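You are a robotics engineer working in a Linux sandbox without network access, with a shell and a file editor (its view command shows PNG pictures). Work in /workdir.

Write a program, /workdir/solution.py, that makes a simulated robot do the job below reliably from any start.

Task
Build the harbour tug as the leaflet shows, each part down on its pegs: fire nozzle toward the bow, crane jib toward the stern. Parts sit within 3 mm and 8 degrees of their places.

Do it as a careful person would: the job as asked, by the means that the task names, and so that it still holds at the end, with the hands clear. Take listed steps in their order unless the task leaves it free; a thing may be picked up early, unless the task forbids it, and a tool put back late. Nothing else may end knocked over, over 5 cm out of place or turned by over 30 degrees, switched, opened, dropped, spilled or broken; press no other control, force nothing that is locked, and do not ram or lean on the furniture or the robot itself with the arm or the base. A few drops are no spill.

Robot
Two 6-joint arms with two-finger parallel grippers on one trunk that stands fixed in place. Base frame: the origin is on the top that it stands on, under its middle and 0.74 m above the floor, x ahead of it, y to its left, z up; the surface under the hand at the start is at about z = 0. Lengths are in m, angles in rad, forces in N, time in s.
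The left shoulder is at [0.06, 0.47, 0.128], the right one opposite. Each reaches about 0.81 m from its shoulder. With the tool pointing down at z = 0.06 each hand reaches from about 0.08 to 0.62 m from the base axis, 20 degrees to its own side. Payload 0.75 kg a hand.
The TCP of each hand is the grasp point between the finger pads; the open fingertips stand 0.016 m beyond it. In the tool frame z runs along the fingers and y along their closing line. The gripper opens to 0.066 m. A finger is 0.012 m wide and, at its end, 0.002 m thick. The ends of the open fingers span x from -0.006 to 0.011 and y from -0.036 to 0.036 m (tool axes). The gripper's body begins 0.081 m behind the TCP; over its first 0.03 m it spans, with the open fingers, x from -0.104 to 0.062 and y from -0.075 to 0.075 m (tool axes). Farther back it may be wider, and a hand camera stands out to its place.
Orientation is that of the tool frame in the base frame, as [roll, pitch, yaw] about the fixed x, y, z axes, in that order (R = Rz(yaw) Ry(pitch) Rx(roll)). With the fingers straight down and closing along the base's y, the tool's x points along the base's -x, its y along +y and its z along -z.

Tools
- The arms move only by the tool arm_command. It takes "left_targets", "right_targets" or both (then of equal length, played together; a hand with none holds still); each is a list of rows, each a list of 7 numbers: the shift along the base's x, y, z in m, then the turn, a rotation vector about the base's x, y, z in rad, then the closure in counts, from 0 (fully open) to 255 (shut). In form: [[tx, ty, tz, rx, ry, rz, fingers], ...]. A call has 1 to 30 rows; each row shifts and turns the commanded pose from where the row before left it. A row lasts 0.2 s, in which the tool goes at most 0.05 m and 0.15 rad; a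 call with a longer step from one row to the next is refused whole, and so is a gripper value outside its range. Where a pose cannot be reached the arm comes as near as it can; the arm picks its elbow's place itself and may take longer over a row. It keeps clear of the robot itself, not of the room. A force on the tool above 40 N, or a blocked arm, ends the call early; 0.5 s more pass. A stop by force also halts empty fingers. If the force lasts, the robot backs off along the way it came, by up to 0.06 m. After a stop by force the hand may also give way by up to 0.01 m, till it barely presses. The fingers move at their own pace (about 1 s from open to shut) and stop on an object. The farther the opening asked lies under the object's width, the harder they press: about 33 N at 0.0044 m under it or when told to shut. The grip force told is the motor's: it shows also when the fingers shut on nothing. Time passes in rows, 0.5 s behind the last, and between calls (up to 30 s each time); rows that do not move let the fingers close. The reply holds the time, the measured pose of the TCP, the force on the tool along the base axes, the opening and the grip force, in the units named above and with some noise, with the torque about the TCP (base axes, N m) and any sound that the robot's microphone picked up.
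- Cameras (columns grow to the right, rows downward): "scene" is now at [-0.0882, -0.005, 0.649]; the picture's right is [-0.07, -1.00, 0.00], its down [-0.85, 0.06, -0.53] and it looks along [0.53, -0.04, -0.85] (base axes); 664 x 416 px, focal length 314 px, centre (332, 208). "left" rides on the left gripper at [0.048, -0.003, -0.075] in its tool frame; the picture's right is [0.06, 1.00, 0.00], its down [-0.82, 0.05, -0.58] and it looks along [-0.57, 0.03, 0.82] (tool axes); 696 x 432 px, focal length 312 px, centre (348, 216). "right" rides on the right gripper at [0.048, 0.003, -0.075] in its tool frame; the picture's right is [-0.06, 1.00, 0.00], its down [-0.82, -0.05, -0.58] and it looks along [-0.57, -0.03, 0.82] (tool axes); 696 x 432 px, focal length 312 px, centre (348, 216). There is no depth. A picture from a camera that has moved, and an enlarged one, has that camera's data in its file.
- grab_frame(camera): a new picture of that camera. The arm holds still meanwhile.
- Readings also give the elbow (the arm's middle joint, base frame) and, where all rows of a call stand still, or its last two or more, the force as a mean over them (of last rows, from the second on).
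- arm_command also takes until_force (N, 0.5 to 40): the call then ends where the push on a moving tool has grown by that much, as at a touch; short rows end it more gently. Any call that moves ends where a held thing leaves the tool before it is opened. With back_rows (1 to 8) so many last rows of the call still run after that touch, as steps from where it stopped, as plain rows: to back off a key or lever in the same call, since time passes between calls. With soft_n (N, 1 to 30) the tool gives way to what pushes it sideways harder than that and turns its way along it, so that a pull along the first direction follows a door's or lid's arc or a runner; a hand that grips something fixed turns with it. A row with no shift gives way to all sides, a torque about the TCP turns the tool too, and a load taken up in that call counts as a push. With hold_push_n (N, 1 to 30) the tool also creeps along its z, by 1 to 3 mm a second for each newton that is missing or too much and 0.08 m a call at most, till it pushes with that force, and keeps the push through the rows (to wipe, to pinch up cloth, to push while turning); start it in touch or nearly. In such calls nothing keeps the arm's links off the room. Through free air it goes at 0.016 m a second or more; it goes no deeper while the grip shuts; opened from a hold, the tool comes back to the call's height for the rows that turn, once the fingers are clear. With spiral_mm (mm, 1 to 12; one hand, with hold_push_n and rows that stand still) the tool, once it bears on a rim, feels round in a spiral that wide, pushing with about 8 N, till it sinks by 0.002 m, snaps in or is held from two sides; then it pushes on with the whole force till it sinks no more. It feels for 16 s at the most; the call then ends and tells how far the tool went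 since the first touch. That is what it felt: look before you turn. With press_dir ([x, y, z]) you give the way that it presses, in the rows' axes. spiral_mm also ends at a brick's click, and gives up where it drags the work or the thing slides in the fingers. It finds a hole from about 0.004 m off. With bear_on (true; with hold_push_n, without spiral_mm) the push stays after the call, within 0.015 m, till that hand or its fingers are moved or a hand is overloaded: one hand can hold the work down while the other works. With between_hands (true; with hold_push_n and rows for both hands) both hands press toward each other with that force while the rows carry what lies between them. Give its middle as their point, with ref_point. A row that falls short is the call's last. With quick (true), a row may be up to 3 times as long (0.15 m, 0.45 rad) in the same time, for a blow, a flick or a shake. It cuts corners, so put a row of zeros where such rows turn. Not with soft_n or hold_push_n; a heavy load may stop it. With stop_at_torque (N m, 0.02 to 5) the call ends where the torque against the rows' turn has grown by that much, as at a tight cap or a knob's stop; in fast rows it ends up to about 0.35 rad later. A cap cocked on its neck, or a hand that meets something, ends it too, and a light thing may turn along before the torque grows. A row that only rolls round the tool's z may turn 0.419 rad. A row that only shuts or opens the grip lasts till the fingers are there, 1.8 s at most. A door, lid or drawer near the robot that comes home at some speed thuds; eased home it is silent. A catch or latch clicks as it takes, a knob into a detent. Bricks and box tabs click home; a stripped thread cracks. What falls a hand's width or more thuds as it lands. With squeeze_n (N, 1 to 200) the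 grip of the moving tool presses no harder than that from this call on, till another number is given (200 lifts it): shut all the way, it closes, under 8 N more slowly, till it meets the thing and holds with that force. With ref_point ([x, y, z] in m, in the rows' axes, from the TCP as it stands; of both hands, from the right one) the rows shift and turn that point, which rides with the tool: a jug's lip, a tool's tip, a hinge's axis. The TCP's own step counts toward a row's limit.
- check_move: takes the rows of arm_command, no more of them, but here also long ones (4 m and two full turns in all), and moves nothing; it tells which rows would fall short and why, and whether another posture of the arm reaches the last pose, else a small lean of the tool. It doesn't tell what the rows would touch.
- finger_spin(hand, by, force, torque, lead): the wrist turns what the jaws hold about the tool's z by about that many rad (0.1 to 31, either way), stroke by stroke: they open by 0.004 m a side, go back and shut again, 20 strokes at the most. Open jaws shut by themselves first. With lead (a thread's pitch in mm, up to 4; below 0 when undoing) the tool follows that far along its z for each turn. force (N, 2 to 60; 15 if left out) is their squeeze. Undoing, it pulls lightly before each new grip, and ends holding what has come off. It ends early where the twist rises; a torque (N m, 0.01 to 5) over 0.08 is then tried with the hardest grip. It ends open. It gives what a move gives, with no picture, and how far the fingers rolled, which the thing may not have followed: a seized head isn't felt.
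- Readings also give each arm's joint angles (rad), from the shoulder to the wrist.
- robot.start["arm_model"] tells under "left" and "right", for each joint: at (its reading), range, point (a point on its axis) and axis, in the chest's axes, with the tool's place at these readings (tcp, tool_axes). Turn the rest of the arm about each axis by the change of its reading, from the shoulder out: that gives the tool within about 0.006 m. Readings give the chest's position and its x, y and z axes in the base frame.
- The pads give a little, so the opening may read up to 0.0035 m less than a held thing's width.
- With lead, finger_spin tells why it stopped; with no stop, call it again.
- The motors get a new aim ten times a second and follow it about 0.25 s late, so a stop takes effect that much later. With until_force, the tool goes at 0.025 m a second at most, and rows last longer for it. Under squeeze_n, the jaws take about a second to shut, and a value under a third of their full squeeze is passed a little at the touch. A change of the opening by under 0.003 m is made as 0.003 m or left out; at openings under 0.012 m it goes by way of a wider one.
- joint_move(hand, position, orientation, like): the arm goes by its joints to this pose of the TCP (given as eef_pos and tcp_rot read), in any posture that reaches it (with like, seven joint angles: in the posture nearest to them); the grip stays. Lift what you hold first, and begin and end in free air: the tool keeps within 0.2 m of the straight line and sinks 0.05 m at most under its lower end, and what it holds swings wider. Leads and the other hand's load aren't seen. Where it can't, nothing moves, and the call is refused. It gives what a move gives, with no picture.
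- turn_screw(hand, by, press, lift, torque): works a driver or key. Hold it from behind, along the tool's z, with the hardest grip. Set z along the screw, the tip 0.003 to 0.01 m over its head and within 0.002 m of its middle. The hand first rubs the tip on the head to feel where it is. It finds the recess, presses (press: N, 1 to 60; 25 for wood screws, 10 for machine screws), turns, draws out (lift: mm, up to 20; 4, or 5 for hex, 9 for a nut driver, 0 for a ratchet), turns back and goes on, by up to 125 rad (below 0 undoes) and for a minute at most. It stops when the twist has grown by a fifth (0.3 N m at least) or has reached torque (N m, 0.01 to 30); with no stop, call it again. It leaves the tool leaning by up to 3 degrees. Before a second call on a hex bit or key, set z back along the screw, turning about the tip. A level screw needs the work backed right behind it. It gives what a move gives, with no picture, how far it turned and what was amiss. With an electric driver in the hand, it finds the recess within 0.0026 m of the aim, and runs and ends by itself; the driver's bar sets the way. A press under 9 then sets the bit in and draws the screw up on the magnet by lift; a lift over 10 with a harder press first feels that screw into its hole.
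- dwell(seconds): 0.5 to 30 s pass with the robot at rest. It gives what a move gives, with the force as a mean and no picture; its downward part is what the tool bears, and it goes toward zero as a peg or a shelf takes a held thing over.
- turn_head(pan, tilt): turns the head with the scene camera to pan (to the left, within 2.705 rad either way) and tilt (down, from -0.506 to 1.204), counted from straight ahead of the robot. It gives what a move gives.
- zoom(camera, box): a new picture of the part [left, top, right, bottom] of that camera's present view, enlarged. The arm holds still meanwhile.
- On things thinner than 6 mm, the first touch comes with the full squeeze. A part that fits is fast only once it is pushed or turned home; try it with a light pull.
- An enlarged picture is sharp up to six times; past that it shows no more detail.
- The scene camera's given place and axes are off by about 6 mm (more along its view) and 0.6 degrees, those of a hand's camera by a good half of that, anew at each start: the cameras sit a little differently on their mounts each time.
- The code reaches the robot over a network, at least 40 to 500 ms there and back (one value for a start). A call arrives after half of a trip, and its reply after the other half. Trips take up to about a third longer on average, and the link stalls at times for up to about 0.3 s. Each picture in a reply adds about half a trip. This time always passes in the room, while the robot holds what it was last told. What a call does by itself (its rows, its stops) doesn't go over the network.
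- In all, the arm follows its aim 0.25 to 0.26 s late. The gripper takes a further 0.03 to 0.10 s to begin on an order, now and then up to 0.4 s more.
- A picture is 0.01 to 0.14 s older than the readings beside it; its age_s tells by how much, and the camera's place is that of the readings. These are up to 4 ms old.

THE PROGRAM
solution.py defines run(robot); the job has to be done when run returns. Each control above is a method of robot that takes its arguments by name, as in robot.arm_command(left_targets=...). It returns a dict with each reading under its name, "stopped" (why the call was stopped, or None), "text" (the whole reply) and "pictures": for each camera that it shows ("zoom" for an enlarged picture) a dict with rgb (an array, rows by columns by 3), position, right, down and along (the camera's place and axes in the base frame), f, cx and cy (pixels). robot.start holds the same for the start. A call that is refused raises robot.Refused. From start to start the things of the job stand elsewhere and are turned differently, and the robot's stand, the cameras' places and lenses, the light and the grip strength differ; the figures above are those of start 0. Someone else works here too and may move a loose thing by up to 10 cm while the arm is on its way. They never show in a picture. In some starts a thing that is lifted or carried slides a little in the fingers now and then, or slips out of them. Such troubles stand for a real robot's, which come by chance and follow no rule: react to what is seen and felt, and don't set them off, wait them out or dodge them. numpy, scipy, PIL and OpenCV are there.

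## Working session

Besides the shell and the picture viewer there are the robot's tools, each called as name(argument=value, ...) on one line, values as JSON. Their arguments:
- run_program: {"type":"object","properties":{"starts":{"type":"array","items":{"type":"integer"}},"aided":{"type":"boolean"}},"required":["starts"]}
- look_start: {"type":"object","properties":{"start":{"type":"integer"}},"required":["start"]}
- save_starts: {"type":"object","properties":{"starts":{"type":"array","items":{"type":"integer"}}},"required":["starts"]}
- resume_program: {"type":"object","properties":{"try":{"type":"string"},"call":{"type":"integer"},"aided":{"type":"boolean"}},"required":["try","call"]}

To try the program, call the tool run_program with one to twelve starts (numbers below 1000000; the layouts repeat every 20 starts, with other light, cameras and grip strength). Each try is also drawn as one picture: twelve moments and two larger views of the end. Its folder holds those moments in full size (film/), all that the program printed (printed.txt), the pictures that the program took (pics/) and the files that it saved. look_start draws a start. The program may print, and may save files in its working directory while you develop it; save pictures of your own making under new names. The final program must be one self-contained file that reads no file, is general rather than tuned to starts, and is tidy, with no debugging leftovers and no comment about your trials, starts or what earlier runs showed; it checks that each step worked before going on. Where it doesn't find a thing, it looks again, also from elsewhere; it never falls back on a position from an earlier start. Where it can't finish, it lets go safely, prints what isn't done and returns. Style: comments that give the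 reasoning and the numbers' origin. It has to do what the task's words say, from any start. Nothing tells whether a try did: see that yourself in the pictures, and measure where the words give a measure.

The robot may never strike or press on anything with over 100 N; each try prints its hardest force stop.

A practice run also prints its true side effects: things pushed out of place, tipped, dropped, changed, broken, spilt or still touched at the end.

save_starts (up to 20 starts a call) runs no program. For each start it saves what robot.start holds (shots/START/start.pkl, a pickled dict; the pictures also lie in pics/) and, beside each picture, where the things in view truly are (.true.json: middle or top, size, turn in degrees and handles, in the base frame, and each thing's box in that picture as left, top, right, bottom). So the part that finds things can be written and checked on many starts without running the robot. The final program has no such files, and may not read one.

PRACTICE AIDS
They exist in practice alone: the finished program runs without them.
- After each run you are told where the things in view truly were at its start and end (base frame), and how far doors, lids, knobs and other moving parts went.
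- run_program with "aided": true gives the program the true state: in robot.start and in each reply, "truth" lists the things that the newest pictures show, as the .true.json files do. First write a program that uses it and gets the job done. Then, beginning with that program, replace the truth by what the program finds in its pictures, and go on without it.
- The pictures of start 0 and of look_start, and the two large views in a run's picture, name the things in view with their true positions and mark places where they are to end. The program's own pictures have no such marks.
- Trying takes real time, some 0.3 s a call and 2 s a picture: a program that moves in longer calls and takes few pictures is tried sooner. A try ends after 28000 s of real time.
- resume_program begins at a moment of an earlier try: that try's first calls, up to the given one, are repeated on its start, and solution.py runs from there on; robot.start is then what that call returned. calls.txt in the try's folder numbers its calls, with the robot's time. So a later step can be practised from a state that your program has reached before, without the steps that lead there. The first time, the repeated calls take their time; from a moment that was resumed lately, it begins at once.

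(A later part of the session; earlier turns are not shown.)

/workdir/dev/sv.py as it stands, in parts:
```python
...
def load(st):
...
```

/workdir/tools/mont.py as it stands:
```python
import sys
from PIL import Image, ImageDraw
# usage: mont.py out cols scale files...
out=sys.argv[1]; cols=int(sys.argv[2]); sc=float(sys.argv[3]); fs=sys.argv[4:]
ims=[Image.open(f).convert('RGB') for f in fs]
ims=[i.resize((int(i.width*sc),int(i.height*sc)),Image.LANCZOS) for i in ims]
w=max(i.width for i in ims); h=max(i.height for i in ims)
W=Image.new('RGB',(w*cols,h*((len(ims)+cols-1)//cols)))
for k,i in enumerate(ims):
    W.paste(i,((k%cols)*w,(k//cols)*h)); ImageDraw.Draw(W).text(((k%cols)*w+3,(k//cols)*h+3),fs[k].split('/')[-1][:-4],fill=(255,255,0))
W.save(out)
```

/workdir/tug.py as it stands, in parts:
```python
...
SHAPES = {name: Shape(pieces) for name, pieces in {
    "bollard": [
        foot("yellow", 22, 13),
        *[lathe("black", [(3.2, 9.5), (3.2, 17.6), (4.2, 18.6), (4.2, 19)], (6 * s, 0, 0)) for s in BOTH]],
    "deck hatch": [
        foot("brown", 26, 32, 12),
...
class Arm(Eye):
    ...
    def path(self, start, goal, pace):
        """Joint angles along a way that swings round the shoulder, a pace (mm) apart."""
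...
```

```bash
cd /workdir && cat src/40_arm.py src/45_gauge.py
```

```text
# --------------------------------------------------------------------------
# The arms.
# --------------------------------------------------------------------------

DOWN = np.diag([-1.0, 1.0, -1.0, 1.0])
UPPER_ARM, FOREARM, HAND = 305.8, 300.0, 199.7    # from robot.start["arm_model"]
FULL_GAP = 65.9


class Mishap(Exception):
    """Something didn't go as planned; the step is tried again from what is seen."""


class Eye:
    """A camera: `name` is the robot's word for it, `camera` its true pose."""

    def shoot(self):
        self.wide = self.receive(self.robot.grab_frame(camera=self.name)["pictures"][self.name])
        return self.wide

    def zoom(self, points, border=1.15):
        """A picture that is enlarged to these points (true frame)."""
        return self.enlarge(self.wide.box_round(carry(inverse(self.camera), points), border))

    def enlarge(self, box):
        return self.receive(self.robot.zoom(camera=self.name, box=box)["pictures"]["zoom"])

    def mosaic(self, points, times):
        """One picture, so many times enlarged, of those tiles that show some of the points."""
        pixels = self.shoot().project(carry(inverse(self.camera), points))
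        pixels = pixels[self.wide.inside(pixels)]
        tile = self.wide.size // times
        first = np.minimum(pixels.min(0), self.wide.size - tile * (np.ptp(pixels, axis=0) // tile + 1)).clip(min=0) // 1
        corners = first + tile * np.unique((pixels - first) // tile, axis=0)
        return stitch(self.wide, [self.enlarge([*corner, *corner + tile]) for corner in corners.tolist()])

    def receive(self, data):
        return Picture(data)

    def covers(self):
        """What is always in this camera's view, as (shape, pose in its frame)."""
        return []


class Arm(Eye):
    """One arm, moved by poses in the true frame, with its hand camera."""

    # The opening in mm at these closures.
    CLOSURES = (255, 200, 160, 120, 80, 40, 0)
    GAPS = (0, 14, 25, 35.1, 44.9, 56.2, FULL_GAP)

    LEAST = np.array([1, 1, 1, 0.7, 0.7, 4]) * 1e-3

    def __init__(self, robot, side):
        self.robot, self.name = robot, side
        self.sign = 1 if side == "left" else -1
        self.shoulder = np.array([60.0, 470.0 * self.sign, 128.0])
        self.take(robot.start)
        self.wide = Picture(robot.start["pictures"][side])
        self.lens = inverse(self.forward(self.joints)) @ self.wide.read
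        self.mount = self.lens
        self.errors = np.zeros(12)
        self.aim = self.forward(self.joints)
        self.closure = 0
        self.free, self.adrift = False, True
        self.load = None
        self.travel, self.bias = np.zeros(6), np.zeros(6)
        # How far a joint's command leads it at rest, after moving down and
        # after moving up: friction, measured in free air and learned further.
        self.lead = np.array([[-2.0, -26, -19, -2, -3, -3], [2, -3, -2, 2, 5, 3]]) * 1e-3

    def take(self, reply):
        """Takes this arm's readings from a reply."""
        turn = Rotation.from_euler("xyz", reply[self.name + "_tcp_rot"]).as_matrix()
        self.joints = self.solve(pose(1000 * np.array(reply[self.name + "_eef_pos"]), turn))
        self.gap = 1000 * reply[self.name + "_opening"]
        self.stopped = reply["stopped"] or ("out of reach" if "out of reach" in reply["text"] else None)
        self.text = reply["text"]

    def forward(self, q):
        """The tool's pose at waist, shoulder, elbow, forearm, wrist and roll angles."""
        upper = rotation((0, 0, q[0])) @ rotation((0, q[1], 0))
        fore = upper @ rotation((0, q[2], 0))
        hand = fore @ rotation((0, 0, q[3])) @ rotation((0, q[4], 0)) @ rotation((0, 0, q[5]))
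        return pose(self.shoulder + UPPER_ARM * upper[:, 2] + FOREARM * fore[:, 2] + HAND * hand[:, 2], hand)

    def solve(self, T):
        """The joint angles for a pose, elbow up; a bend of 0 means out of reach."""
        wrist = T[:3, 3] - HAND * T[:3, 2] - self.shoulder
        waist = math.atan2(wrist[1], wrist[0])
        bend = math.acos(np.clip((wrist @ wrist - UPPER_ARM ** 2 - FOREARM ** 2) / (2 * UPPER_ARM * FOREARM), -1, 1))
        lean = (math.atan2(math.hypot(*wrist[:2]), wrist[2])
                - math.atan2(FOREARM * math.sin(bend), UPPER_ARM + FOREARM * math.cos(bend)))
        R = (rotation((0, 0, waist)) @ rotation((0, lean + bend, 0))).T @ T[:3, :3]
        return np.array([waist, lean, bend, math.atan2(R[1, 2], R[0, 2]),
                         math.acos(np.clip(R[2, 2], -1, 1)), math.atan2(R[2, 1], -R[2, 0])])

    def true_pose(self, joints, errors=None):
        """Where the tool truly is: each joint reads off by a constant, and so does the tool."""
        errors = self.errors if errors is None else errors
        return self.forward(joints + errors[:6]) @ twist(errors[6:])

    def joints_for(self, T):
        return self.solve(T @ inverse(twist(self.errors[6:]))) - self.errors[:6]

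    @property
    def tool(self):
        return self.true_pose(self.joints)

    @property
    def camera(self):
        return self.tool @ self.mount

    def reaches(self, T):
        """Whether the pose lies well within the joints' ranges."""
        q = self.joints_for(T)
        return 0.4 < q[2] < 2.75 and abs(q[0]) < 2.7 and abs(q[3]) < 1.3 and 0.3 < q[4] < 2.13 and abs(q[5]) < 2.95

    def path(self, start, goal, pace):
        """Joint angles along a way that swings round the shoulder, a pace (mm) apart."""
        a, b = (self.forward(q)[:3, 3] - self.shoulder for q in (start, goal))
        swing = wrap(math.atan2(b[1], b[0]) - math.atan2(a[1], a[0]))
        count = max(1, math.ceil(max(np.linalg.norm(b - a) / pace, abs(swing) * 400 / pace,
                                     np.abs(goal - start)[3:].max() / 0.13)))
        steps = []
        for share in np.arange(1, count) / count:
            T = self.forward(start + share * (goal - start))
            radius = (1 - share) * math.hypot(*a[:2]) + share * math.hypot(*b[:2])
            angle = math.atan2(a[1], a[0]) + share * swing
            T[:3, 3] = self.shoulder + (radius * math.cos(angle), radius * math.sin(angle), a[2] + share * (b[2] - a[2]))
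            steps.append(self.solve(T))
        return steps + [goal]

    def leads(self, q):
        """How far each command leads its joint when that goes down, and up.

        The shoulder's friction grows with the reach, as its load does.
        """
        leads = self.lead.copy()
        leads[:, 1] -= np.array([8e-5, 1e-5]) * (UPPER_ARM * math.sin(q[1]) + FOREARM * math.sin(q[1] + q[2]) - 420)
        return leads

    def learn_lag(self):
        """Takes up what the last move in free air showed of the joints' friction."""
        lag, joints = self.solve(self.aim) - self.joints, np.arange(6)
        way = (self.travel > 0).astype(int)
        miss = np.clip(lag - self.leads(self.joints)[way, joints], -0.02, 0.02)
        self.lead[way, joints] += 0.1 * miss * (np.abs(self.travel) > 0.02)
        low, high = off = lag - self.leads(self.joints)
        self.bias = np.where(self.travel != 0, off[way, joints], np.clip(self.bias, high, low))
        self.travel = np.zeros(6)

    def move(self, *poses, pace=35, gap=None, touch=False):
        """Moves through the poses; with `touch`, the last may lie beyond a surface."""
        if gap is not None:
            self.closure = round(np.interp(gap, self.GAPS, self.CLOSURES))
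        steps = [self.joints]
        for T in poses:
            steps += self.path(steps[-1], self.joints_for(T), pace)
        return self.follow(steps[1:], touch)

    def follow(self, steps, touch):
        """Leads the joints through these angles, each by its friction in the way that it goes.

        What the last move was off by holds for some 30 mm of way.
        """
        if self.free:
            self.learn_lag()
        q, lag, aims = self.joints, self.solve(self.aim) - self.joints, []
        for step in steps:
            change = np.where(np.abs(step - q) * len(steps) ** 0.5 > self.LEAST, step - q, 0)
            self.bias *= math.exp(-np.linalg.norm(change[:3]) * 400 / 30)
            self.travel = np.where(self.travel * change >= 0, self.travel + change, change)
            low, high = self.leads(step) + self.bias
            lag = np.where(change == 0, np.clip(lag, low, high), np.where(change > 0, high, low))
            aims.append(self.forward(step + lag))
            q = step
        self.free = self.send(aims) and not touch
        if not self.free:
            self.travel = np.zeros(6)
        return not self.stopped

    def send(self, aims, rest=2):
        """Sends the rows that lead through these commanded poses, then rests."""
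        rows = []
        for T in aims:
            step = self.row(self.aim, T)
            parts = math.ceil(max(np.linalg.norm(step[:3]) / 0.049, np.linalg.norm(step[3:]) / 0.149, 1))
            rows += [(step / parts).tolist() + [self.closure]] * parts
            self.aim = T
        rows += [[0.0] * 6 + [self.closure]] * rest
        for first in range(0, len(rows), 30):
            self.take(self.robot.arm_command(**{self.name + "_targets": rows[first:first + 30]}))
            if self.stopped:
                # The robot has set its command to where the arm stands.
                self.aim, self.adrift = self.forward(self.joints), True
                return False
        return True

    def anchor(self, aim):
        """Sets the commanded pose outright, where it isn't known."""
        q = self.solve(aim)
        self.take(self.robot.joint_move(
            hand=self.name, position=(aim[:3, 3] / 1000).tolist(),
            orientation=Rotation.from_matrix(aim[:3, :3]).as_euler("xyz").tolist(),
            like=[-self.sign * q[0], q[1] - 0.197, 0, q[2] + 0.197, q[3], q[4], q[5]]))
        self.aim, self.adrift, self.free = aim, False, False

    def grip(self, gap):
        self.closure = round(np.interp(gap, self.GAPS, self.CLOSURES))
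        self.send([], rest=3)

    def receive(self, data):
        """A picture's camera pose is finer than the joints' readings, so it replaces them."""
        picture = Picture(data)
        self.joints = self.solve(picture.read @ inverse(self.lens))
        return picture

    def covers(self):
        view = inverse(self.mount)
        return [(Shape(finger_pieces(self.gap, FINGER)), view)]

    def find_fingers(self):
        """Finds where the camera truly sits from the open fingers in its picture."""
        shape, guess = fingertips(self.gap), inverse(self.lens)
        pictures = [self.shoot(), self.zoom(carry(self.tool, shape.corners[shape.corners[:, 2] > 0]), 1.7)]
        # The camera is off by about 3 mm and 0.3 degrees.
        shift = adjoint(self.lens)
        start = slide(shape, self.wide, [guess], 11, 0.4)[0][1]
        fit = Fit(shape, pictures, guess, shift @ spread(3, 0.3) @ shift.T, start=start, rough=2.0)
        if fit.quality > 0.55:
            self.mount = inverse(fit.T)
        return fit.quality > 0.55

    def allows(self, poses):
        """Asks the robot whether it would go through these poses: it keeps clear of itself."""
        aims = [self.aim] + [self.forward(self.joints_for(T)) for T in poses]
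        rows = [self.row(a, b).tolist() + [self.closure] for a, b in zip(aims, aims[1:])]
        return "fall short" not in self.robot.check_move(**{self.name + "_targets": rows})["text"]

    @staticmethod
    def row(a, b):
        return np.append((b[:3, 3] - a[:3, 3]) / 1000, rotation_vector(b[:3, :3] @ a[:3, :3].T))

    def bones(self, T):
        """The upper arm's bend, the elbow and the wrist at a pose.

        The upper arm runs 300 mm straight, 0.197 rad behind its line to the elbow.
        """
        waist, lean, bend = self.joints_for(T)[:3]
        outward = np.array([math.cos(waist), math.sin(waist), 0])
        back, upper, fore = (math.sin(a) * outward + math.cos(a) * UP for a in (lean - 0.197, lean, lean + bend))
        return self.shoulder + np.array([300 * back, UPPER_ARM * upper, UPPER_ARM * upper + FOREARM * fore])


class Head(Eye):
    """The scene camera."""

    name = "scene"

    def __init__(self, robot):
        self.robot = robot
        self.wide = Picture(robot.start["pictures"]["scene"])
        self.errors = np.zeros(6)

    @property
    def camera(self):
        return self.wide.read @ twist(self.errors)

    def turn(self, pan):
        self.robot.turn_head(pan=pan, tilt=0.95)
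        self.shoot()


class Gauge:
    """A Kalman filter that uses the hull as a gauge for both arms and the head.

    Each sight of the hull tells where it stands and how far the joints and
    cameras read off.
    """

    def __init__(self, left, right, head):
        self.state = np.zeros(34)
        left.errors, right.errors, head.errors, self.place = np.split(self.state, [12, 24, 30])
        self.place[2] = DECK_HEIGHT
        arm = [1.2 * DEG] * 3 + [2.5 * DEG] * 3 + [1.0] * 3 + [0.3 * DEG] * 3
        self.doubt = np.diag(np.array(arm + arm + [5, 5, 8] + [0.6 * DEG] * 3 + [0, 0, 0.1, 0]) ** 2)

    @property
    def hull(self):
        return upright(*self.place)

    def loosen(self, mm, degrees):
        """Allows for the hull having been pushed about this much."""
        for k, sigma in ((30, mm), (31, mm), (33, degrees * DEG)):
            self.doubt[k, k] += sigma ** 2

    def expect(self, eye):
        """The hull's pose in a camera's frame, its covariance and its slopes to the state."""
        guess = inverse(eye.camera) @ self.hull
        slopes = np.zeros((6, len(self.state)))
        for k in range(len(self.state)):
            self.state[k] += 1e-4
            slopes[:, k] = untwist(inverse(guess) @ inverse(eye.camera) @ self.hull) / 1e-4
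            self.state[k] -= 1e-4
        # What constant errors don't explain of a camera's place.
        shift = adjoint(inverse(guess))
        return guess, slopes @ self.doubt @ slopes.T + shift @ spread(0.3, 0.1) @ shift.T, slopes

    def learn(self, expected, fit):
        guess, doubt, slopes = expected
        gain = self.doubt @ slopes.T @ np.linalg.inv(doubt)
        self.state += gain @ untwist(inverse(guess) @ fit.T)
        self.doubt -= gain @ (doubt - fit.doubt) @ gain.T
```

```bash
cd /workdir && cat dev/base.py dev/exp1.py dev/exp3.py; ls dev runs
```

```text
import numpy as np, pickle, json, time
from scipy.spatial.transform import Rotation as Rot
def Rz(a): return Rot.from_euler('z',a).as_matrix()
DOWN=np.diag([-1.,1,-1])
def proj(p,P):
    d=np.atleast_2d(P)-p['position']; z=d@p['along']
    return np.stack([p['cx']+p['f']*(d@p['right'])/z, p['cy']+p['f']*(d@p['down'])/z],-1)
def ground(p,u,v,z=0):
    d=p['along']+p['right']*(u-p['cx'])/p['f']+p['down']*(v-p['cy'])/p['f']
    return p['position']+d*(z-p['position'][2])/d[2]
class Rec:
    """records every call"""
    def __init__(s,robot):
        s.r=robot; s.log=[]; s.n=0; s.start=robot.start; s.Refused=robot.Refused; s.tag=None
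        s.log.append(dict(n=0,name='start',kw={},res=s.strip(robot.start)))
    def strip(s,r):
        o={k:v for k,v in r.items() if k!='pictures'}
        o['pictures']={c:{k:v for k,v in p.items() if k!='rgb'} for c,p in r.get('pictures',{}).items()}
        return o
    def __getattr__(s,name):
        f=getattr(s.r,name)
        def g(**kw):
            s.n+=1
            try: r=f(**kw)
            except s.Refused as e:
                s.log.append(dict(n=s.n,name=name,kw=kw,res=None,err=str(e),tag=s.tag)); raise
            s.log.append(dict(n=s.n,name=name,kw=kw,res=s.strip(r),tag=s.tag)); return r
        return g
    def save(s): pickle.dump(s.log,open('log.pkl','wb'))
def zoom_at(robot,cam,p,P,k):
    h,w=p['rgb'].shape[:2]; u,v=proj(p,P)[0]; a,b=w/k/2,h/k/2
    u=np.clip(u,a,w-a); v=np.clip(v,b,h-b)
    return robot.zoom(camera=cam,box=[float(u-a),float(v-b),float(u+a),float(v+b)])
def jm(robot,hand,P,R,like=None):
    kw={} if like is None else dict(like=like)
    return robot.joint_move(hand=hand,position=[float(x) for x in P],orientation=[float(x) for x in Rot.from_matrix(R).as_euler('xyz')],**kw)
import sys; sys.path[:0]=['/workdir','/workdir/dev']
from tug import *
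from base import Rec
np.set_printoptions(suppress=True,precision=2,linewidth=170)
GR={'bollard':(0,13,2.5),'deck hatch':(90,26,3),'towing post':(90,15,2.5),'towing winch':(90,28,2.5),'capstan':(0,15,2.5),'anchor windlass':(90,18,2.5),
'crane post':(0,16,2.5),'lifeboat':(0,19,2.5),'life raft':(0,14,2.5),'deckhouse':(0,52,10),'crane jib':(0,15,3),'wheelhouse':(0,40,8),'fire nozzle':(0,14,3),'smoke stack':(0,15,8),'roof':(0,46,2.5),'mast':(90,18,3),'radar':(90,14,3)}
def tw(T): return untwist(T)/np.r_[1,1,1,DEG,DEG,DEG]
def up(T,h): return pose((0,0,h))@T
def run(robot0):
    robot=Rec(robot0)
    try: go(robot)
    finally: robot.save()
class B:
  def __init__(s,robot):
    s.robot=robot; s.arms=[Arm(robot,h) for h in('left','right')]; s.head=Head(robot); s.g=Gauge(*s.arms,s.head); s.built=[]
    t=[t for t in robot.start['truth'] if t['name']=='tug hull'][0]
    s.g.place[:]=(1000*t['centre'][0],1000*t['centre'][1],66,t['yaw']*DEG); s.g.loosen(2,1)
    for a in s.arms:
        T=a.tool; a.anchor(up(T,10)); s.park(a); f=a.find_fingers(); print(a.side,'fingers',round(f.quality,2),tw(inverse(a.lens)@a.mount))
    for a in s.arms:
        c=s.g.hull[:3,3]; d=c[:2]-a.shoulder[:2]; R=np.linalg.norm(d); az=math.atan2(d[1],d[0])
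        for k,(r,z,roll) in enumerate([(min(R,480)-20,200,0),(min(R-60,400),150,-1.5),(min(R+40,540),130,3.0-0.3),(min(R,520),130,1.4),(min(R-110,400),130,0.1)]):
            T=upright(*(a.shoulder[:2]+r*d/R),z,az-roll)@DOWN
            a.move(T); s.sight(a,reach=25 if k==0 else 12 if k<3 else 5)
        print(a.errors[:6]/DEG,a.errors[6:9],a.errors[9:]/DEG)
        a.move(up(a.tool,80)); s.park(a)
  def park(s,a): a.move(upright(300,470*a.sign,300)@DOWN)
  def covers(s,a,H,held=None):
    return [a.own_fingers()]+[(SHAPES[n],H@T) for n,T in s.built]+([(held[0],inverse(a.mount)@held[1])] if held else [])
  def sight(s,a,reach=0,held=None,pics=None):
    pics=pics or [a.shoot()]; ex=s.g.expect(a); guess,doubt,_=ex; cov=s.covers(a,guess,held)
    st=slide(HULL,pics[0],[guess@upright(0,0,0,y*DEG) for y in (np.arange(-6,7) if reach>20 else (-2,-1,0,1,2) if reach>10 else (0,))],reach,1.0,cov)[0][1] if reach else None
    f=Fit(HULL,pics,guess,doubt,cov,st,rough=3.0 if reach>10 else 1.0)
    print('  hull q %.2f'%f.quality,tw(inverse(a.camera)@s.g.hull@inverse(f.T)))
    if f.quality>0.4: s.g.learn(ex,f)
    return a.camera@f.T
  def grip_pose(s,name,k=0):
    ang,w,z=GR[name]; return upright(0,0,z+TIP_REACH,ang*DEG+k*math.pi)@DOWN@pose((-TIP_X,0,0))
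  def look(s,a,name,W,reach=8,yaws=(0,)):
    sh=SHAPES[name]; pic=a.shoot(carry(W,sh.corners),1.6); g=inverse(a.camera)@W; cov=[a.own_fingers()]
    st=slide(sh,pic,[g@upright(0,0,0,y*DEG) for y in yaws],reach,0.45,cov)[0][1]
    f=Fit(sh,[pic],g,spread((10,10,1),(0.5,0.5,90)),cov,st,1.0); W=a.camera@f.T
    return W,f
  def settle(s,a,T,tol=0.7,n=3):
    for k in range(n):
        a.move(T,pace=15); e=tw(inverse(T)@a.tool)
        if np.abs(e[:3]).max()<tol: break
    return e,k
  def pick(s,a,name,W,k,yaws=(-6,-3,0,3,6)):
    G=s.grip_pose(name,k); T=W@G
    a.move(pose((*a.tool[:2,3],max(a.tool[2,3],200)),a.tool[:3,:3]),pose((*T[:2,3],200),T[:3,:3]),pose((*T[:2,3],80),T[:3,:3]),gap=66)
    W,f=s.look(a,name,W,12,yaws); print(name,'seen q %.2f'%f.quality,W[:3,3],'yaw %.1f tilt %.2f'%(yaw_of(W)/DEG,tilt_of(W)/DEG))
    if len(yaws)>10:
        k=min((0,1),key=lambda k:abs(a.joints_for(W@s.grip_pose(name,k))[5])); G=s.grip_pose(name,k); a.move(pose((*(W@G)[:2,3],80),(W@G)[:3,:3])); W,f=s.look(a,name,W,5)
    a.move(up(W@G,20),gap=min(66,GR[name][1]+14))
    e,n=s.settle(a,W@G); print('  at grasp',e,n)
    a.grip(0); a.send([],3); H=inverse(a.tool)@W
    a.move(up(W@G,20),pace=10); print('  gap %.1f'%a.gap)
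    H0=inverse(G); H0[0,3]=H[0,3]; H0[2,3]=H[2,3]
    H=s.held(a,name,H0); a.move(pose((*a.tool[:2,3],200),a.tool[:3,:3]))
    return W,H,k
  def held(s,a,name,H,pic=None):
    sh=SHAPES[name]; pic=pic or a.shoot(carry(a.tool@H,sh.corners),1.4); g=inverse(a.mount)@H
    f=Fit(sh,[pic],g,spread(1,2),[a.own_fingers()],None,1.0); H1=a.mount@f.T
    print('  held q %.2f'%f.quality,tw(H1@inverse(H))[3:],H1[:3,3]-H[:3,3]); return H1
def go(robot):
    b=B(robot); L,R=b.arms
    truth=robot.start['truth']; P=[(t['name'],upright(1000*t['centre'][0],1000*t['centre'][1],0,t['yaw']*DEG)@pose((-SHAPES[t['name']].middle[0],0,0)),0) for t in truth if t['name'] in SHAPES]
    P+=[(n,upright(*c,0,0),1) for n,c in {'wheelhouse':(381,-32),'mast':(373,-186),'roof':(391,-268),'radar':(51,222),'fire nozzle':(70,-329)}.items()]
    done=set()
    for name,W,unk in P:
        if name in done or name in('towing post','towing winch','deck hatch','anchor windlass','life raft'): continue
        done.add(name); a,o=(L,R) if W[1,3]>0 else (R,L); robot.tag=name
        k=min((0,1),key=lambda k:abs(a.joints_for(W@b.grip_pose(name,k))[5]))
        W,H,k=b.pick(a,name,W,k,np.arange(0,360 if name=='fire nozzle' else 180,5) if unk else (-6,-3,0,3,6))
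        back=a.tool; sg=a.sign
        # show
        az=math.atan2(-470,110); roll=a.joints[5]*0
        a.move(upright(300,300*sg,300,-sg*0.6)@DOWN,a.forward([az*sg*0.6,-0.2,1.4,0,0.9,0]),a.forward([az*sg,-0.15,1.35,0,0.25,0]))
        o.move(o.forward([-az*sg*0.6,-0.25,1.5,0,0.9,0]),o.forward([-az*sg,-0.2,1.45,0,0.25,0]))
        robot.dwell(seconds=0.5); robot.tag=('under',name,a.tool@H,o.camera); o.shoot(carry(a.tool@H,SHAPES[name].corners),1.5); robot.tag=name
        o.move(o.forward([-az*sg*0.6,-0.25,1.5,0,0.9,0])); b.park(o)
        a.move(a.forward([az*sg*0.6,-0.2,1.4,0,0.9,0]),upright(300,300*sg,300,-sg*0.6)@DOWN)
        a.move(back); H=b.held(a,name,H); T=W@inverse(H); a.move(up(T,20)); a.move(up(T,0.3),pace=10); a.grip(min(66,GR[name][1]+10)); a.send([],2); a.move(up(T,60),up(T,180)); b.park(a)
    print(L.lead*1000,R.lead*1000)
from exp1 import *
import exp1
def run(robot0):
    robot=Rec(robot0)
    try: go(robot)
    finally: robot.save()
def go(robot):
    b=B(robot); L,R=b.arms
    truth=robot.start['truth']; P=[(t['name'],upright(1000*t['centre'][0],1000*t['centre'][1],0,t['yaw']*DEG)@pose((-SHAPES[t['name']].middle[0],0,0)),0) for t in truth if t['name'] in SHAPES]
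    jobs=[('bollard',(-140,44,0),R,(0,0)),('bollard',(-140,-44,0),L,(0,0)),('deck hatch',(-158,0,0),R,(0,0)),('towing post',(-114,0,0),L,(0,0)),('towing winch',(-70,0,0),R,(0,0)),('capstan',(168,0,0),R,(1.2,0)),('crane post',(-60,48,0),R,(0,1.2)),('lifeboat',(-70,-48,0),R,(0,2.5)),('life raft',(30,48,0),R,(-2,0))]
    for name,at,a,off in jobs:
        W=min([p[1] for p in P if p[0]==name],key=lambda W:np.linalg.norm(W[:2,3]-a.shoulder[:2])); robot.tag=name
        k=min((0,1),key=lambda k:abs(a.joints_for(W@b.grip_pose(name,k))[5]))
        W,H,k=b.pick(a,name,W,k)
        k=min((0,1),key=lambda k:abs(a.joints_for(b.g.hull@upright(*at,k*math.pi)@inverse(H))[5])); seat=upright(*at,k*math.pi)
        S=b.g.hull@seat; T=lambda h:up(S@pose((*off,0)),h)@inverse(H)
        a.move(T(100),T(35)); b.g.loosen(0.5,0.2)
        wide=a.shoot(); zoom=a.shoot(carry(S,[(-45,-45,0),(45,45,0),(45,-45,0),(-45,45,0)]),1.0)
        H=b.held(a,name,H); Hull=b.sight(a,0,(SHAPES[name],H),[wide,zoom]); S=Hull@seat
        def err(tag):
            pic=a.shoot(carry(a.tool@H,SHAPES[name].corners),1.4); e=tw(inverse(S)@a.tool@H); r=robot.log[-2]['res']
            print('   ',tag,e,r.get(a.side+'_mean force'),[l for l in a.text.split('\n') if 'heard' in l],a.stopped); return e,pic
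        a.move(T(15),pace=10); err('15')
        for i in range(4):
            a.move(T(9.5),pace=10); e,pic=err('9.5')
            if np.abs(e[:2]-off).max()<0.5: break
        for h in (4.5,0,-3,-8,-16):
            a.move(T(h),pace=2.5,touch=True); e,pic=err(str(h)); 
            if h in(4.5,-16): b.held(a,name,H,pic)
            if h==0 and e[2]>5: off=(0,0); a.move(T(11)); err('11'); a.move(T(9)); err('9'); a.move(T(4),touch=True); err('4')
        a.move(up(a.tool,0.5),touch=True); err('relax')
        a.grip(min(66,GR[name][1]+10)); a.send([],1); a.move(up(T(0),15),up(T(0),35),pace=10); a.grip(66); a.send([],2)
        b.built.append((name,seat)); b.g.loosen(0.5,0.2); Hull=b.sight(a); pic=a.shoot(carry(Hull@seat,SHAPES[name].corners),1.5)
        f=Fit(SHAPES[name],[pic],inverse(a.camera)@Hull@seat,spread(2,3),[a.own_fingers()]); print('  RESULT q %.2f'%f.quality,tw(inverse(Hull@seat)@a.camera@f.T))
        a.move(up(a.tool,100)); b.park(a)
    print(L.lead*1000,R.lead*1000)
    for c in ([[0,-0.12,-0.2,0,0,0,0]],[[-0.22,-0.125,-0.28,0,0,0,0]],[[0.6,0,0,0,0,0,0]]):
        r=robot.check_move(left_targets=c); print({k:v for k,v in r.items() if k!='pictures'})
dev:
__pycache__
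an1.py
an2.py
an3.py
an4.py
base.py
blob1.py
card1.py
col1.py
exp1.py
exp2.py
exp3.py
exp4.py
exp5.py
finger.txt
fit1.py
fit2.py
fit3.py
fit4.py
fitmodel.py
hull0.txt
hull1.txt
hull2.txt
hull3.txt
kin.py
models0.txt
models1.txt
models1a.txt
models2.txt
models3.txt
scan1.py
scan2.py
survey.pkl
sv.py
sv2.py
sv3.py
t1.py
t2.py
t3.py
t4.py
t5.py
views1.pkl
views3.pkl

runs:
002_start1
003_start6
004_start6
005_start6
006_start6
007_start6
008_start6
009_start6
010_start6
011_start6
012_start21
013_start20
013_start25
013_start28
013_start33
013_start36
013_start38
014_start36
```

```bash
cd /workdir && cat dev/exp5.py dev/sv.py dev/sv3.py dev/fitmodel.py | head -250; cat solution.py
```

```text
from exp1 import *
from base import jm
def run(robot0):
    robot=Rec(robot0)
    try: go(robot)
    finally: robot.save()
def go(robot):
    L,R=[Arm(robot,h) for h in('left','right')]; head=Head(robot)
    for a in (L,R):
        a.anchor(up(a.tool,10)); a.move(upright(330,470*a.sign,330)@DOWN)
    head.turn(0.2,0.8); P=np.array([300,0,230.]); s=unit(P-head.camera[:3,3]); z=unit(np.cross(s,UP)); z=z*np.sign(-z[1])
    for k,(y,gap) in enumerate([(s,66),(np.cross(z,s),66),(np.cross(z,s),20)]):
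        Rm=np.c_[np.cross(y,z),y,z]
        try: r=jm(robot,'left',P/1000,Rm)
        except robot.Refused as e: print(e); continue
        L.closure=round(np.interp(gap,L.GAPS,L.CLOSURES)); L.send([],6)
        robot.tag=('side',k); head.shoot(); head.shoot(carry(pose(P,Rm),[(x,y,z) for x in(-110,110) for y in (-80,80) for z in(30,-230)]),1.0)
import sys,time; sys.path[:0]=['/workdir','/workdir/dev']
from fitmodel import *
np.set_printoptions(suppress=True,precision=2,linewidth=170)
def truth_of(L):
    return [(t['name'],upright(1000*t['centre'][0],1000*t['centre'][1],0,t['yaw']*DEG)@pose((-SHAPES[t['name']].middle[0],0,0))) for t in L[0]['res']['truth'] if t['name'] in SHAPES]
def load(st):
    L=load_log(f'013_start{st}'); t=L[0]['res']['truth'][0]
    Ht=upright(1000*t['centre'][0],1000*t['centre'][1],66,t['yaw']*DEG); out=[]
    for pan in (0.3,-0.45):
        W=loadpic([e['file'] for e in L[1:] if 'file' in e and e['tag']==('wide',pan)][0])
        M=stitch(W,[loadpic(e['file']) for e in L[1:] if 'file' in e and e['tag']==('tile',pan)])
        g=inverse(W.read)@Ht; sh=adjoint(inverse(g)); D=sh@spread((5,5,8),0.6)@sh.T
        T,s=scan_for_hull(W,W.read); f=Fit(HULL,[W],g,D,(),inverse(W.read)@T,5.0); f=Fit(HULL,[M],g,D,(),f.T,1.0)
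        out.append((W,M,Ht@inverse(f.T)))
    return L,Ht,out
if __name__=='__main__':
    D={}
    for st in (20,25,28,33,36,38):
        L,Ht,out=load(st); cards=[T for s,T in scan_for_cards(out[0][0],out[0][2])]
        for W,M,cam in out:
            print(st,M.size,M.f/W.f,untwist(inverse(W.read)@cam)/[1,1,1,DEG,DEG,DEG]); M._blurred={}; M.rgb=M.rgb.clip(0,255).astype(np.uint8)
        D[st]=dict(truth=truth_of(L),hull=Ht,cards=cards,views=[(M,cam) for W,M,cam in out])
    pickle.dump(D,open('dev/survey.pkl','wb'))
import sys; sys.path[:0]=['/workdir','/workdir/dev']
from sv import *
from collections import Counter
D=pickle.load(open('dev/survey.pkl','rb')); ims=[]
for st in map(int,sys.argv[1:]):
    d=D[st]; allf=[]
    for M,cam in d['views']:
        M.rgb=M.rgb.astype(np.float32); t0=time.time()
        S=Survey(M,cam,[(HULL_BODY,d['hull']),(ROBOT_BODY,np.eye(4))]+[(CARD,T) for T in d['cards']]); F=S.parts(list(SHAPES))
        allf+=[s for s in F if all(np.linalg.norm(s.pose[:2,3]-o.pose[:2,3])>10 for o in allf)]
        im=cv2.resize(M.rgb,S.odd.shape[::-1]); im[S.open==0]*=0.6; im[S.odd>0]=(255,0,255); ims.append(im.astype(np.uint8)[:480,:664])
        print(st,'time %.1f'%(time.time()-t0),'min q %.2f p %.2f'%(min(s.quality for s in F),min(s.paint for s in F)))
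    need=Counter(n for n,_,_ in LEAFLET); got=Counter(s.name for s in allf); print('  missing',dict(need-got),'extra',dict(got-need))
    for n,W in d['truth']:
        m=[s for s in allf if s.name==n and np.linalg.norm(s.pose[:2,3]-W[:2,3])<5]
        if not m: print('   not found',n,W[:2,3])
        elif n!='capstan':
            e=wrap(yaw_of(m[0].pose)-yaw_of(W)) if n in ONE_WAY else wrap(2*(yaw_of(m[0].pose)-yaw_of(W)))/2
            if abs(e)>3*DEG: print('   yaw off',n,e/DEG)
    d['found']=[(s.name,s.pose) for s in allf]
sheet(ims,3,'/tmp/a.png')
"""offline: fit shape parameters (numbers marked ~) to many views"""
import sys,re,json,pickle,glob; sys.path[:0]=['/workdir','/workdir/dev']
from tug import *
import tug
from PIL import Image
def loadpic(f):
    f=f[:-4] if f.endswith('.png') else f
    p=json.load(open(f+'.json')); p['rgb']=np.array(Image.open(f+'.png').convert('RGB')); P=Picture(p); P.file=f; return P
NUM=re.compile(r'~(-?[0-9.]+)')
class Model:
    def __init__(s,text,solid=True,env=None):
        s.text=text; s.p=np.array([float(x) for x in NUM.findall(text)]); s.p0=s.p.copy(); s.solid=solid; s.env=env or {}
        c=itertools.count(); t=NUM.sub(lambda m:'_p[%d]'%next(c),text)
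        body,_,defs=t.partition('@')
        s.code=compile(defs.strip()+'\n_out='+body.strip(),'m','exec')
    def shape(s,p=None,solid=None):
        g=dict(vars(tug)); g.update(s.env); g['_p']=s.p if p is None else p; exec(s.code,g); return Shape(g['_out'],None if (s.solid if solid is None else solid) else 0)
    def source(s,nd=2):
        c=itertools.count(); return NUM.sub(lambda m:'~%g'%round(s.p[next(c)],nd),s.text)
def read_models(f): return {l.split(':')[0]:l.split(':',1)[1].strip() for l in open(f) if l.strip()}
def coarse(shape,T,pic,reach,yaws=(0,),px=0.45,covers=()):
    """search over image shifts and yaws"""
    c=carry(T,shape.middle); k=min(1,(c[2]/pic.f)/px)
    im=cv2.resize(cv2.GaussianBlur(pic.rgb,(0,0),0.7/k),None,fx=k,fy=k,interpolation=cv2.INTER_AREA)
    gx=cv2.Sobel(im,cv2.CV_32F,1,0)/8; gy=cv2.Sobel(im,cv2.CV_32F,0,1)/8; L=(im.mean(2)+40)**2
    A,B,C=(gx*gx).sum(2)/L,(gx*gy).sum(2)/L,(gy*gy).sum(2)/L
    R=int(reach/px); maps=[]
    for a in np.arange(12)*np.pi/12:
        cs,sn=np.cos(a),np.sin(a); g=np.sqrt((A*cs*cs+2*B*cs*sn+C*sn*sn).clip(0)); t=np.sqrt((A*sn*sn-2*B*cs*sn+C*cs*cs).clip(0))
        g=(g-t).clip(0)*3; maps.append(np.pad(g*g/(g*g+0.2**2),R+1))
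    best=None
    for y in yaws:
        T1=T@upright(0,0,0,y); e=Edges(shape,T1,pic,max(1.0,shape.radius/25),covers)
        if len(e.points)<10: continue
        q=np.round((e.pixels+0.5)*k-0.5).astype(int); o=np.round(np.arctan2(e.out[:,1],e.out[:,0])/np.pi*12).astype(int)%12
        S=sum(maps[b][v+1:v+2*R+2,u+1:u+2*R+2] for (u,v),b in zip(q,o))/(len(q)+20)
        v,u=np.unravel_index(S.argmax(),S.shape)
        if best is None or S.max()>best[0]:
            r0=pic.ray(pic.project(c)); r1=pic.ray(pic.project(c)+(np.array([u,v])-R)/k)
            best=(S.max(),pose(turn=rotation(np.cross(unit(r0),unit(r1))))@T1,y)
    return best
def bundle(M,views,sigmas=(0.8,0.6,0.4,0.3,0.2,0.15,0.1,0.1),free=True,psig=1.5,step=0.5,verbose=True,its=4):
    """views: dicts pics,T,T0,cov, covers"""
    n=len(M.p)
    for sg in sigmas:
        E=[]; cache={}
        def get(env):
            key=tuple(sorted(env.items()))
            if key not in cache:
                M.env.update(env); sh=M.shape()
                cache[key]=sh,(np.stack([(M.shape(M.p+1e-3*np.eye(n)[j],False).ends-sh.ends)/1e-3 for j in range(n)],-1) if free else None)
            return cache[key]
        for v in views:
            es=[]
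            for pic in v['pics']:
                sh,D=get(getattr(pic,'env',{}))
                e=Edges(sh,v['T'],pic,step,getattr(pic,'covers',v.get('covers',())))
                if len(e.points)<10: continue
                sc=np.median(e.scale); e.sg=max(sg*sc,0.5); e.search(3*e.sg+1,min(max(0.6,e.sg*0.4),3)); e.p0=e.points.copy()
                if free: e.D=D[e.edge,0]*(1-e.share)[:,None,None]+D[e.edge,1]*e.share[:,None,None]
                es.append(e)
            E.append(es)
        dp=np.zeros(n)
        for it in range(its):
            Hp=np.eye(n)/psig**2; gp=-(M.p+dp-M.p0)/psig**2; keep=[]
            for v,es in zip(views,E):
                I=np.linalg.inv(v['cov']); H=I.copy(); g=-I@untwist(inverse(v['T0'])@v['T']); B=np.zeros((6,n)); ws=[];rs=[]
                for e in es:
                    if free: e.points=e.p0+e.D@dp
                    r,w=e.match(v['T'],e.sg); J=e.slopes(v['T']); ws.append(w); rs.append(r/e.scale); w=w/e.sg**2*0.3
                    H+=J.T@(J*w[:,None]); g+=J.T@(w*r)
                    if free:
                        Jp=np.einsum('ij,ijk->ik',J[:,:3],e.D); Hp+=Jp.T@(Jp*w[:,None]); gp+=Jp.T@(w*r); B+=J.T@(Jp*w[:,None])
                Hi=np.linalg.inv(H); keep.append((Hi,g,B)); Hp-=B.T@Hi@B; gp-=B.T@Hi@g
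                if ws: w=np.concatenate(ws); v['q']=w.mean(); v['rms']=np.sqrt((w*np.concatenate(rs)**2).sum()/(w.sum()+1e-9)); v['C']=Hi
                else: v['q']=0; v['rms']=0
            d=np.linalg.solve(Hp,gp) if free else np.zeros(n); dp+=d
            for v,(Hi,g,B) in zip(views,keep): v['T']=v['T']@twist(Hi@(g-B@d))
        M.p=M.p+dp
    if verbose: print('q',' '.join('%.2f'%v['q'] for v in views[:24]),'rms %.3f'%np.mean([v['rms'] for v in views]))
def overlay(shape,T,pic,size=None,covers=(),step=None,pad=1.15):
    im=pic.rgb.clip(0,255).astype(np.uint8); e=Edges(shape,T,pic,step or shape.radius/45,covers)
    if size:
        q=pic.project(carry(T,shape.corners)); c=(q.min(0)+q.max(0))/2; k=size/((q.max(0)-q.min(0)).max()*pad); A=np.array([[k,0,size/2-k*c[0]],[0,k,size/2-k*c[1]]])
        im=cv2.warpAffine(im,A,(size,size),flags=cv2.INTER_CUBIC); px=e.pixels*k+A[:,2]
    else: px=e.pixels; im=im.copy()
    im=(255*(im/255.)**0.75).astype(np.uint8)
    for p,r in zip(px,e.rim):
        u,v=np.round(p).astype(int)
        if 0<=u<im.shape[1] and 0<=v<im.shape[0]: im[v,u]=(255,0,255) if r else (0,255,255)
    return im
def sheet(ims,cols,out):
    h=max(i.shape[0] for i in ims); w=max(i.shape[1] for i in ims); W=np.zeros((h*((len(ims)+cols-1)//cols),w*cols,3),np.uint8)
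    for k,i in enumerate(ims): W[k//cols*h:k//cols*h+i.shape[0],k%cols*w:k%cols*w+i.shape[1]]=i
    Image.fromarray(W).save(out)
def load_log(run):
    """log entries, with 'file' for those that have a picture"""
    run=glob.glob(f'/workdir/runs/{run}*')[0]
    L=pickle.load(open(run+'/log.pkl','rb'))
    files=sorted([f for f in glob.glob(run+'/pics/*.png') if not f.split('/')[-1].startswith('000')],key=lambda f:int(f.split('/')[-1].split('_')[0]))
    E=[e for e in L[1:] if e['res'] and e['res']['pictures']]
    assert len(E)==len(files),(len(E),len(files))
    for e,f in zip(E,files): e['file']=f
    return L
def tool_of(res,h): return pose(1000*np.array(res[h+'_eef_pos']),Rotation.from_euler('xyz',res[h+'_tcp_rot']).as_matrix())
import sys; sys.path[:0]=['/workdir','/workdir/dev']
from exp5 import run
```

View /workdir/start0/pics/000_scene.png

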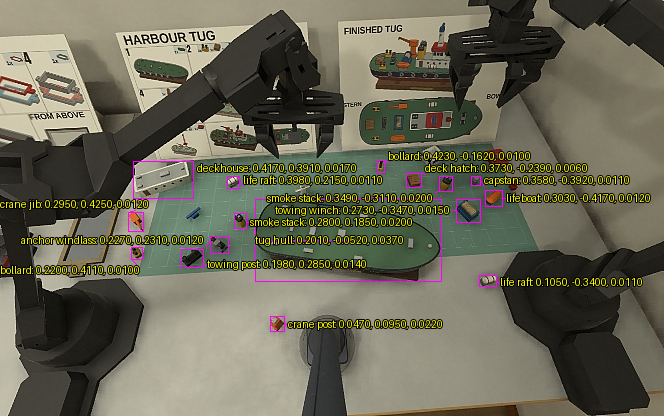

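```bash
cd /workdir && cat > /tmp/d.py <<'E'
import sys,json,glob,pickle; sys.path[:0]=['/workdir','/workdir/dev']
from tug import *
names={}
for st in range(20):
    seen={}
    for f in glob.glob(f'shots/{st}/pics/*.true.json'):
        j=json.load(open(f)); j=j['things'] if isinstance(j,dict) and 'things' in j else j
        for t in j:
            seen[(t['name'],tuple(t.get('centre',t.get('top',[0]))))]=t
    oth=[t for t in seen.values() if t['name'] not in SHAPES and t['name']!='tug hull']
    print(st,[(t['name'],t.get('centre'),t.get('size')) for t in oth])
E
python3 /tmp/d.py; python3 tools/mont.py /tmp/a.png 3 0.8 shots/{0,3,7,11,16,18}/pics/000_scene.png
```

```text
0 []
1 []
2 []
3 []
4 []
5 []
6 []
7 []
8 []
9 []
10 []
11 []
12 []
13 []
14 []
15 []
16 []
17 []
18 []
19 []
```

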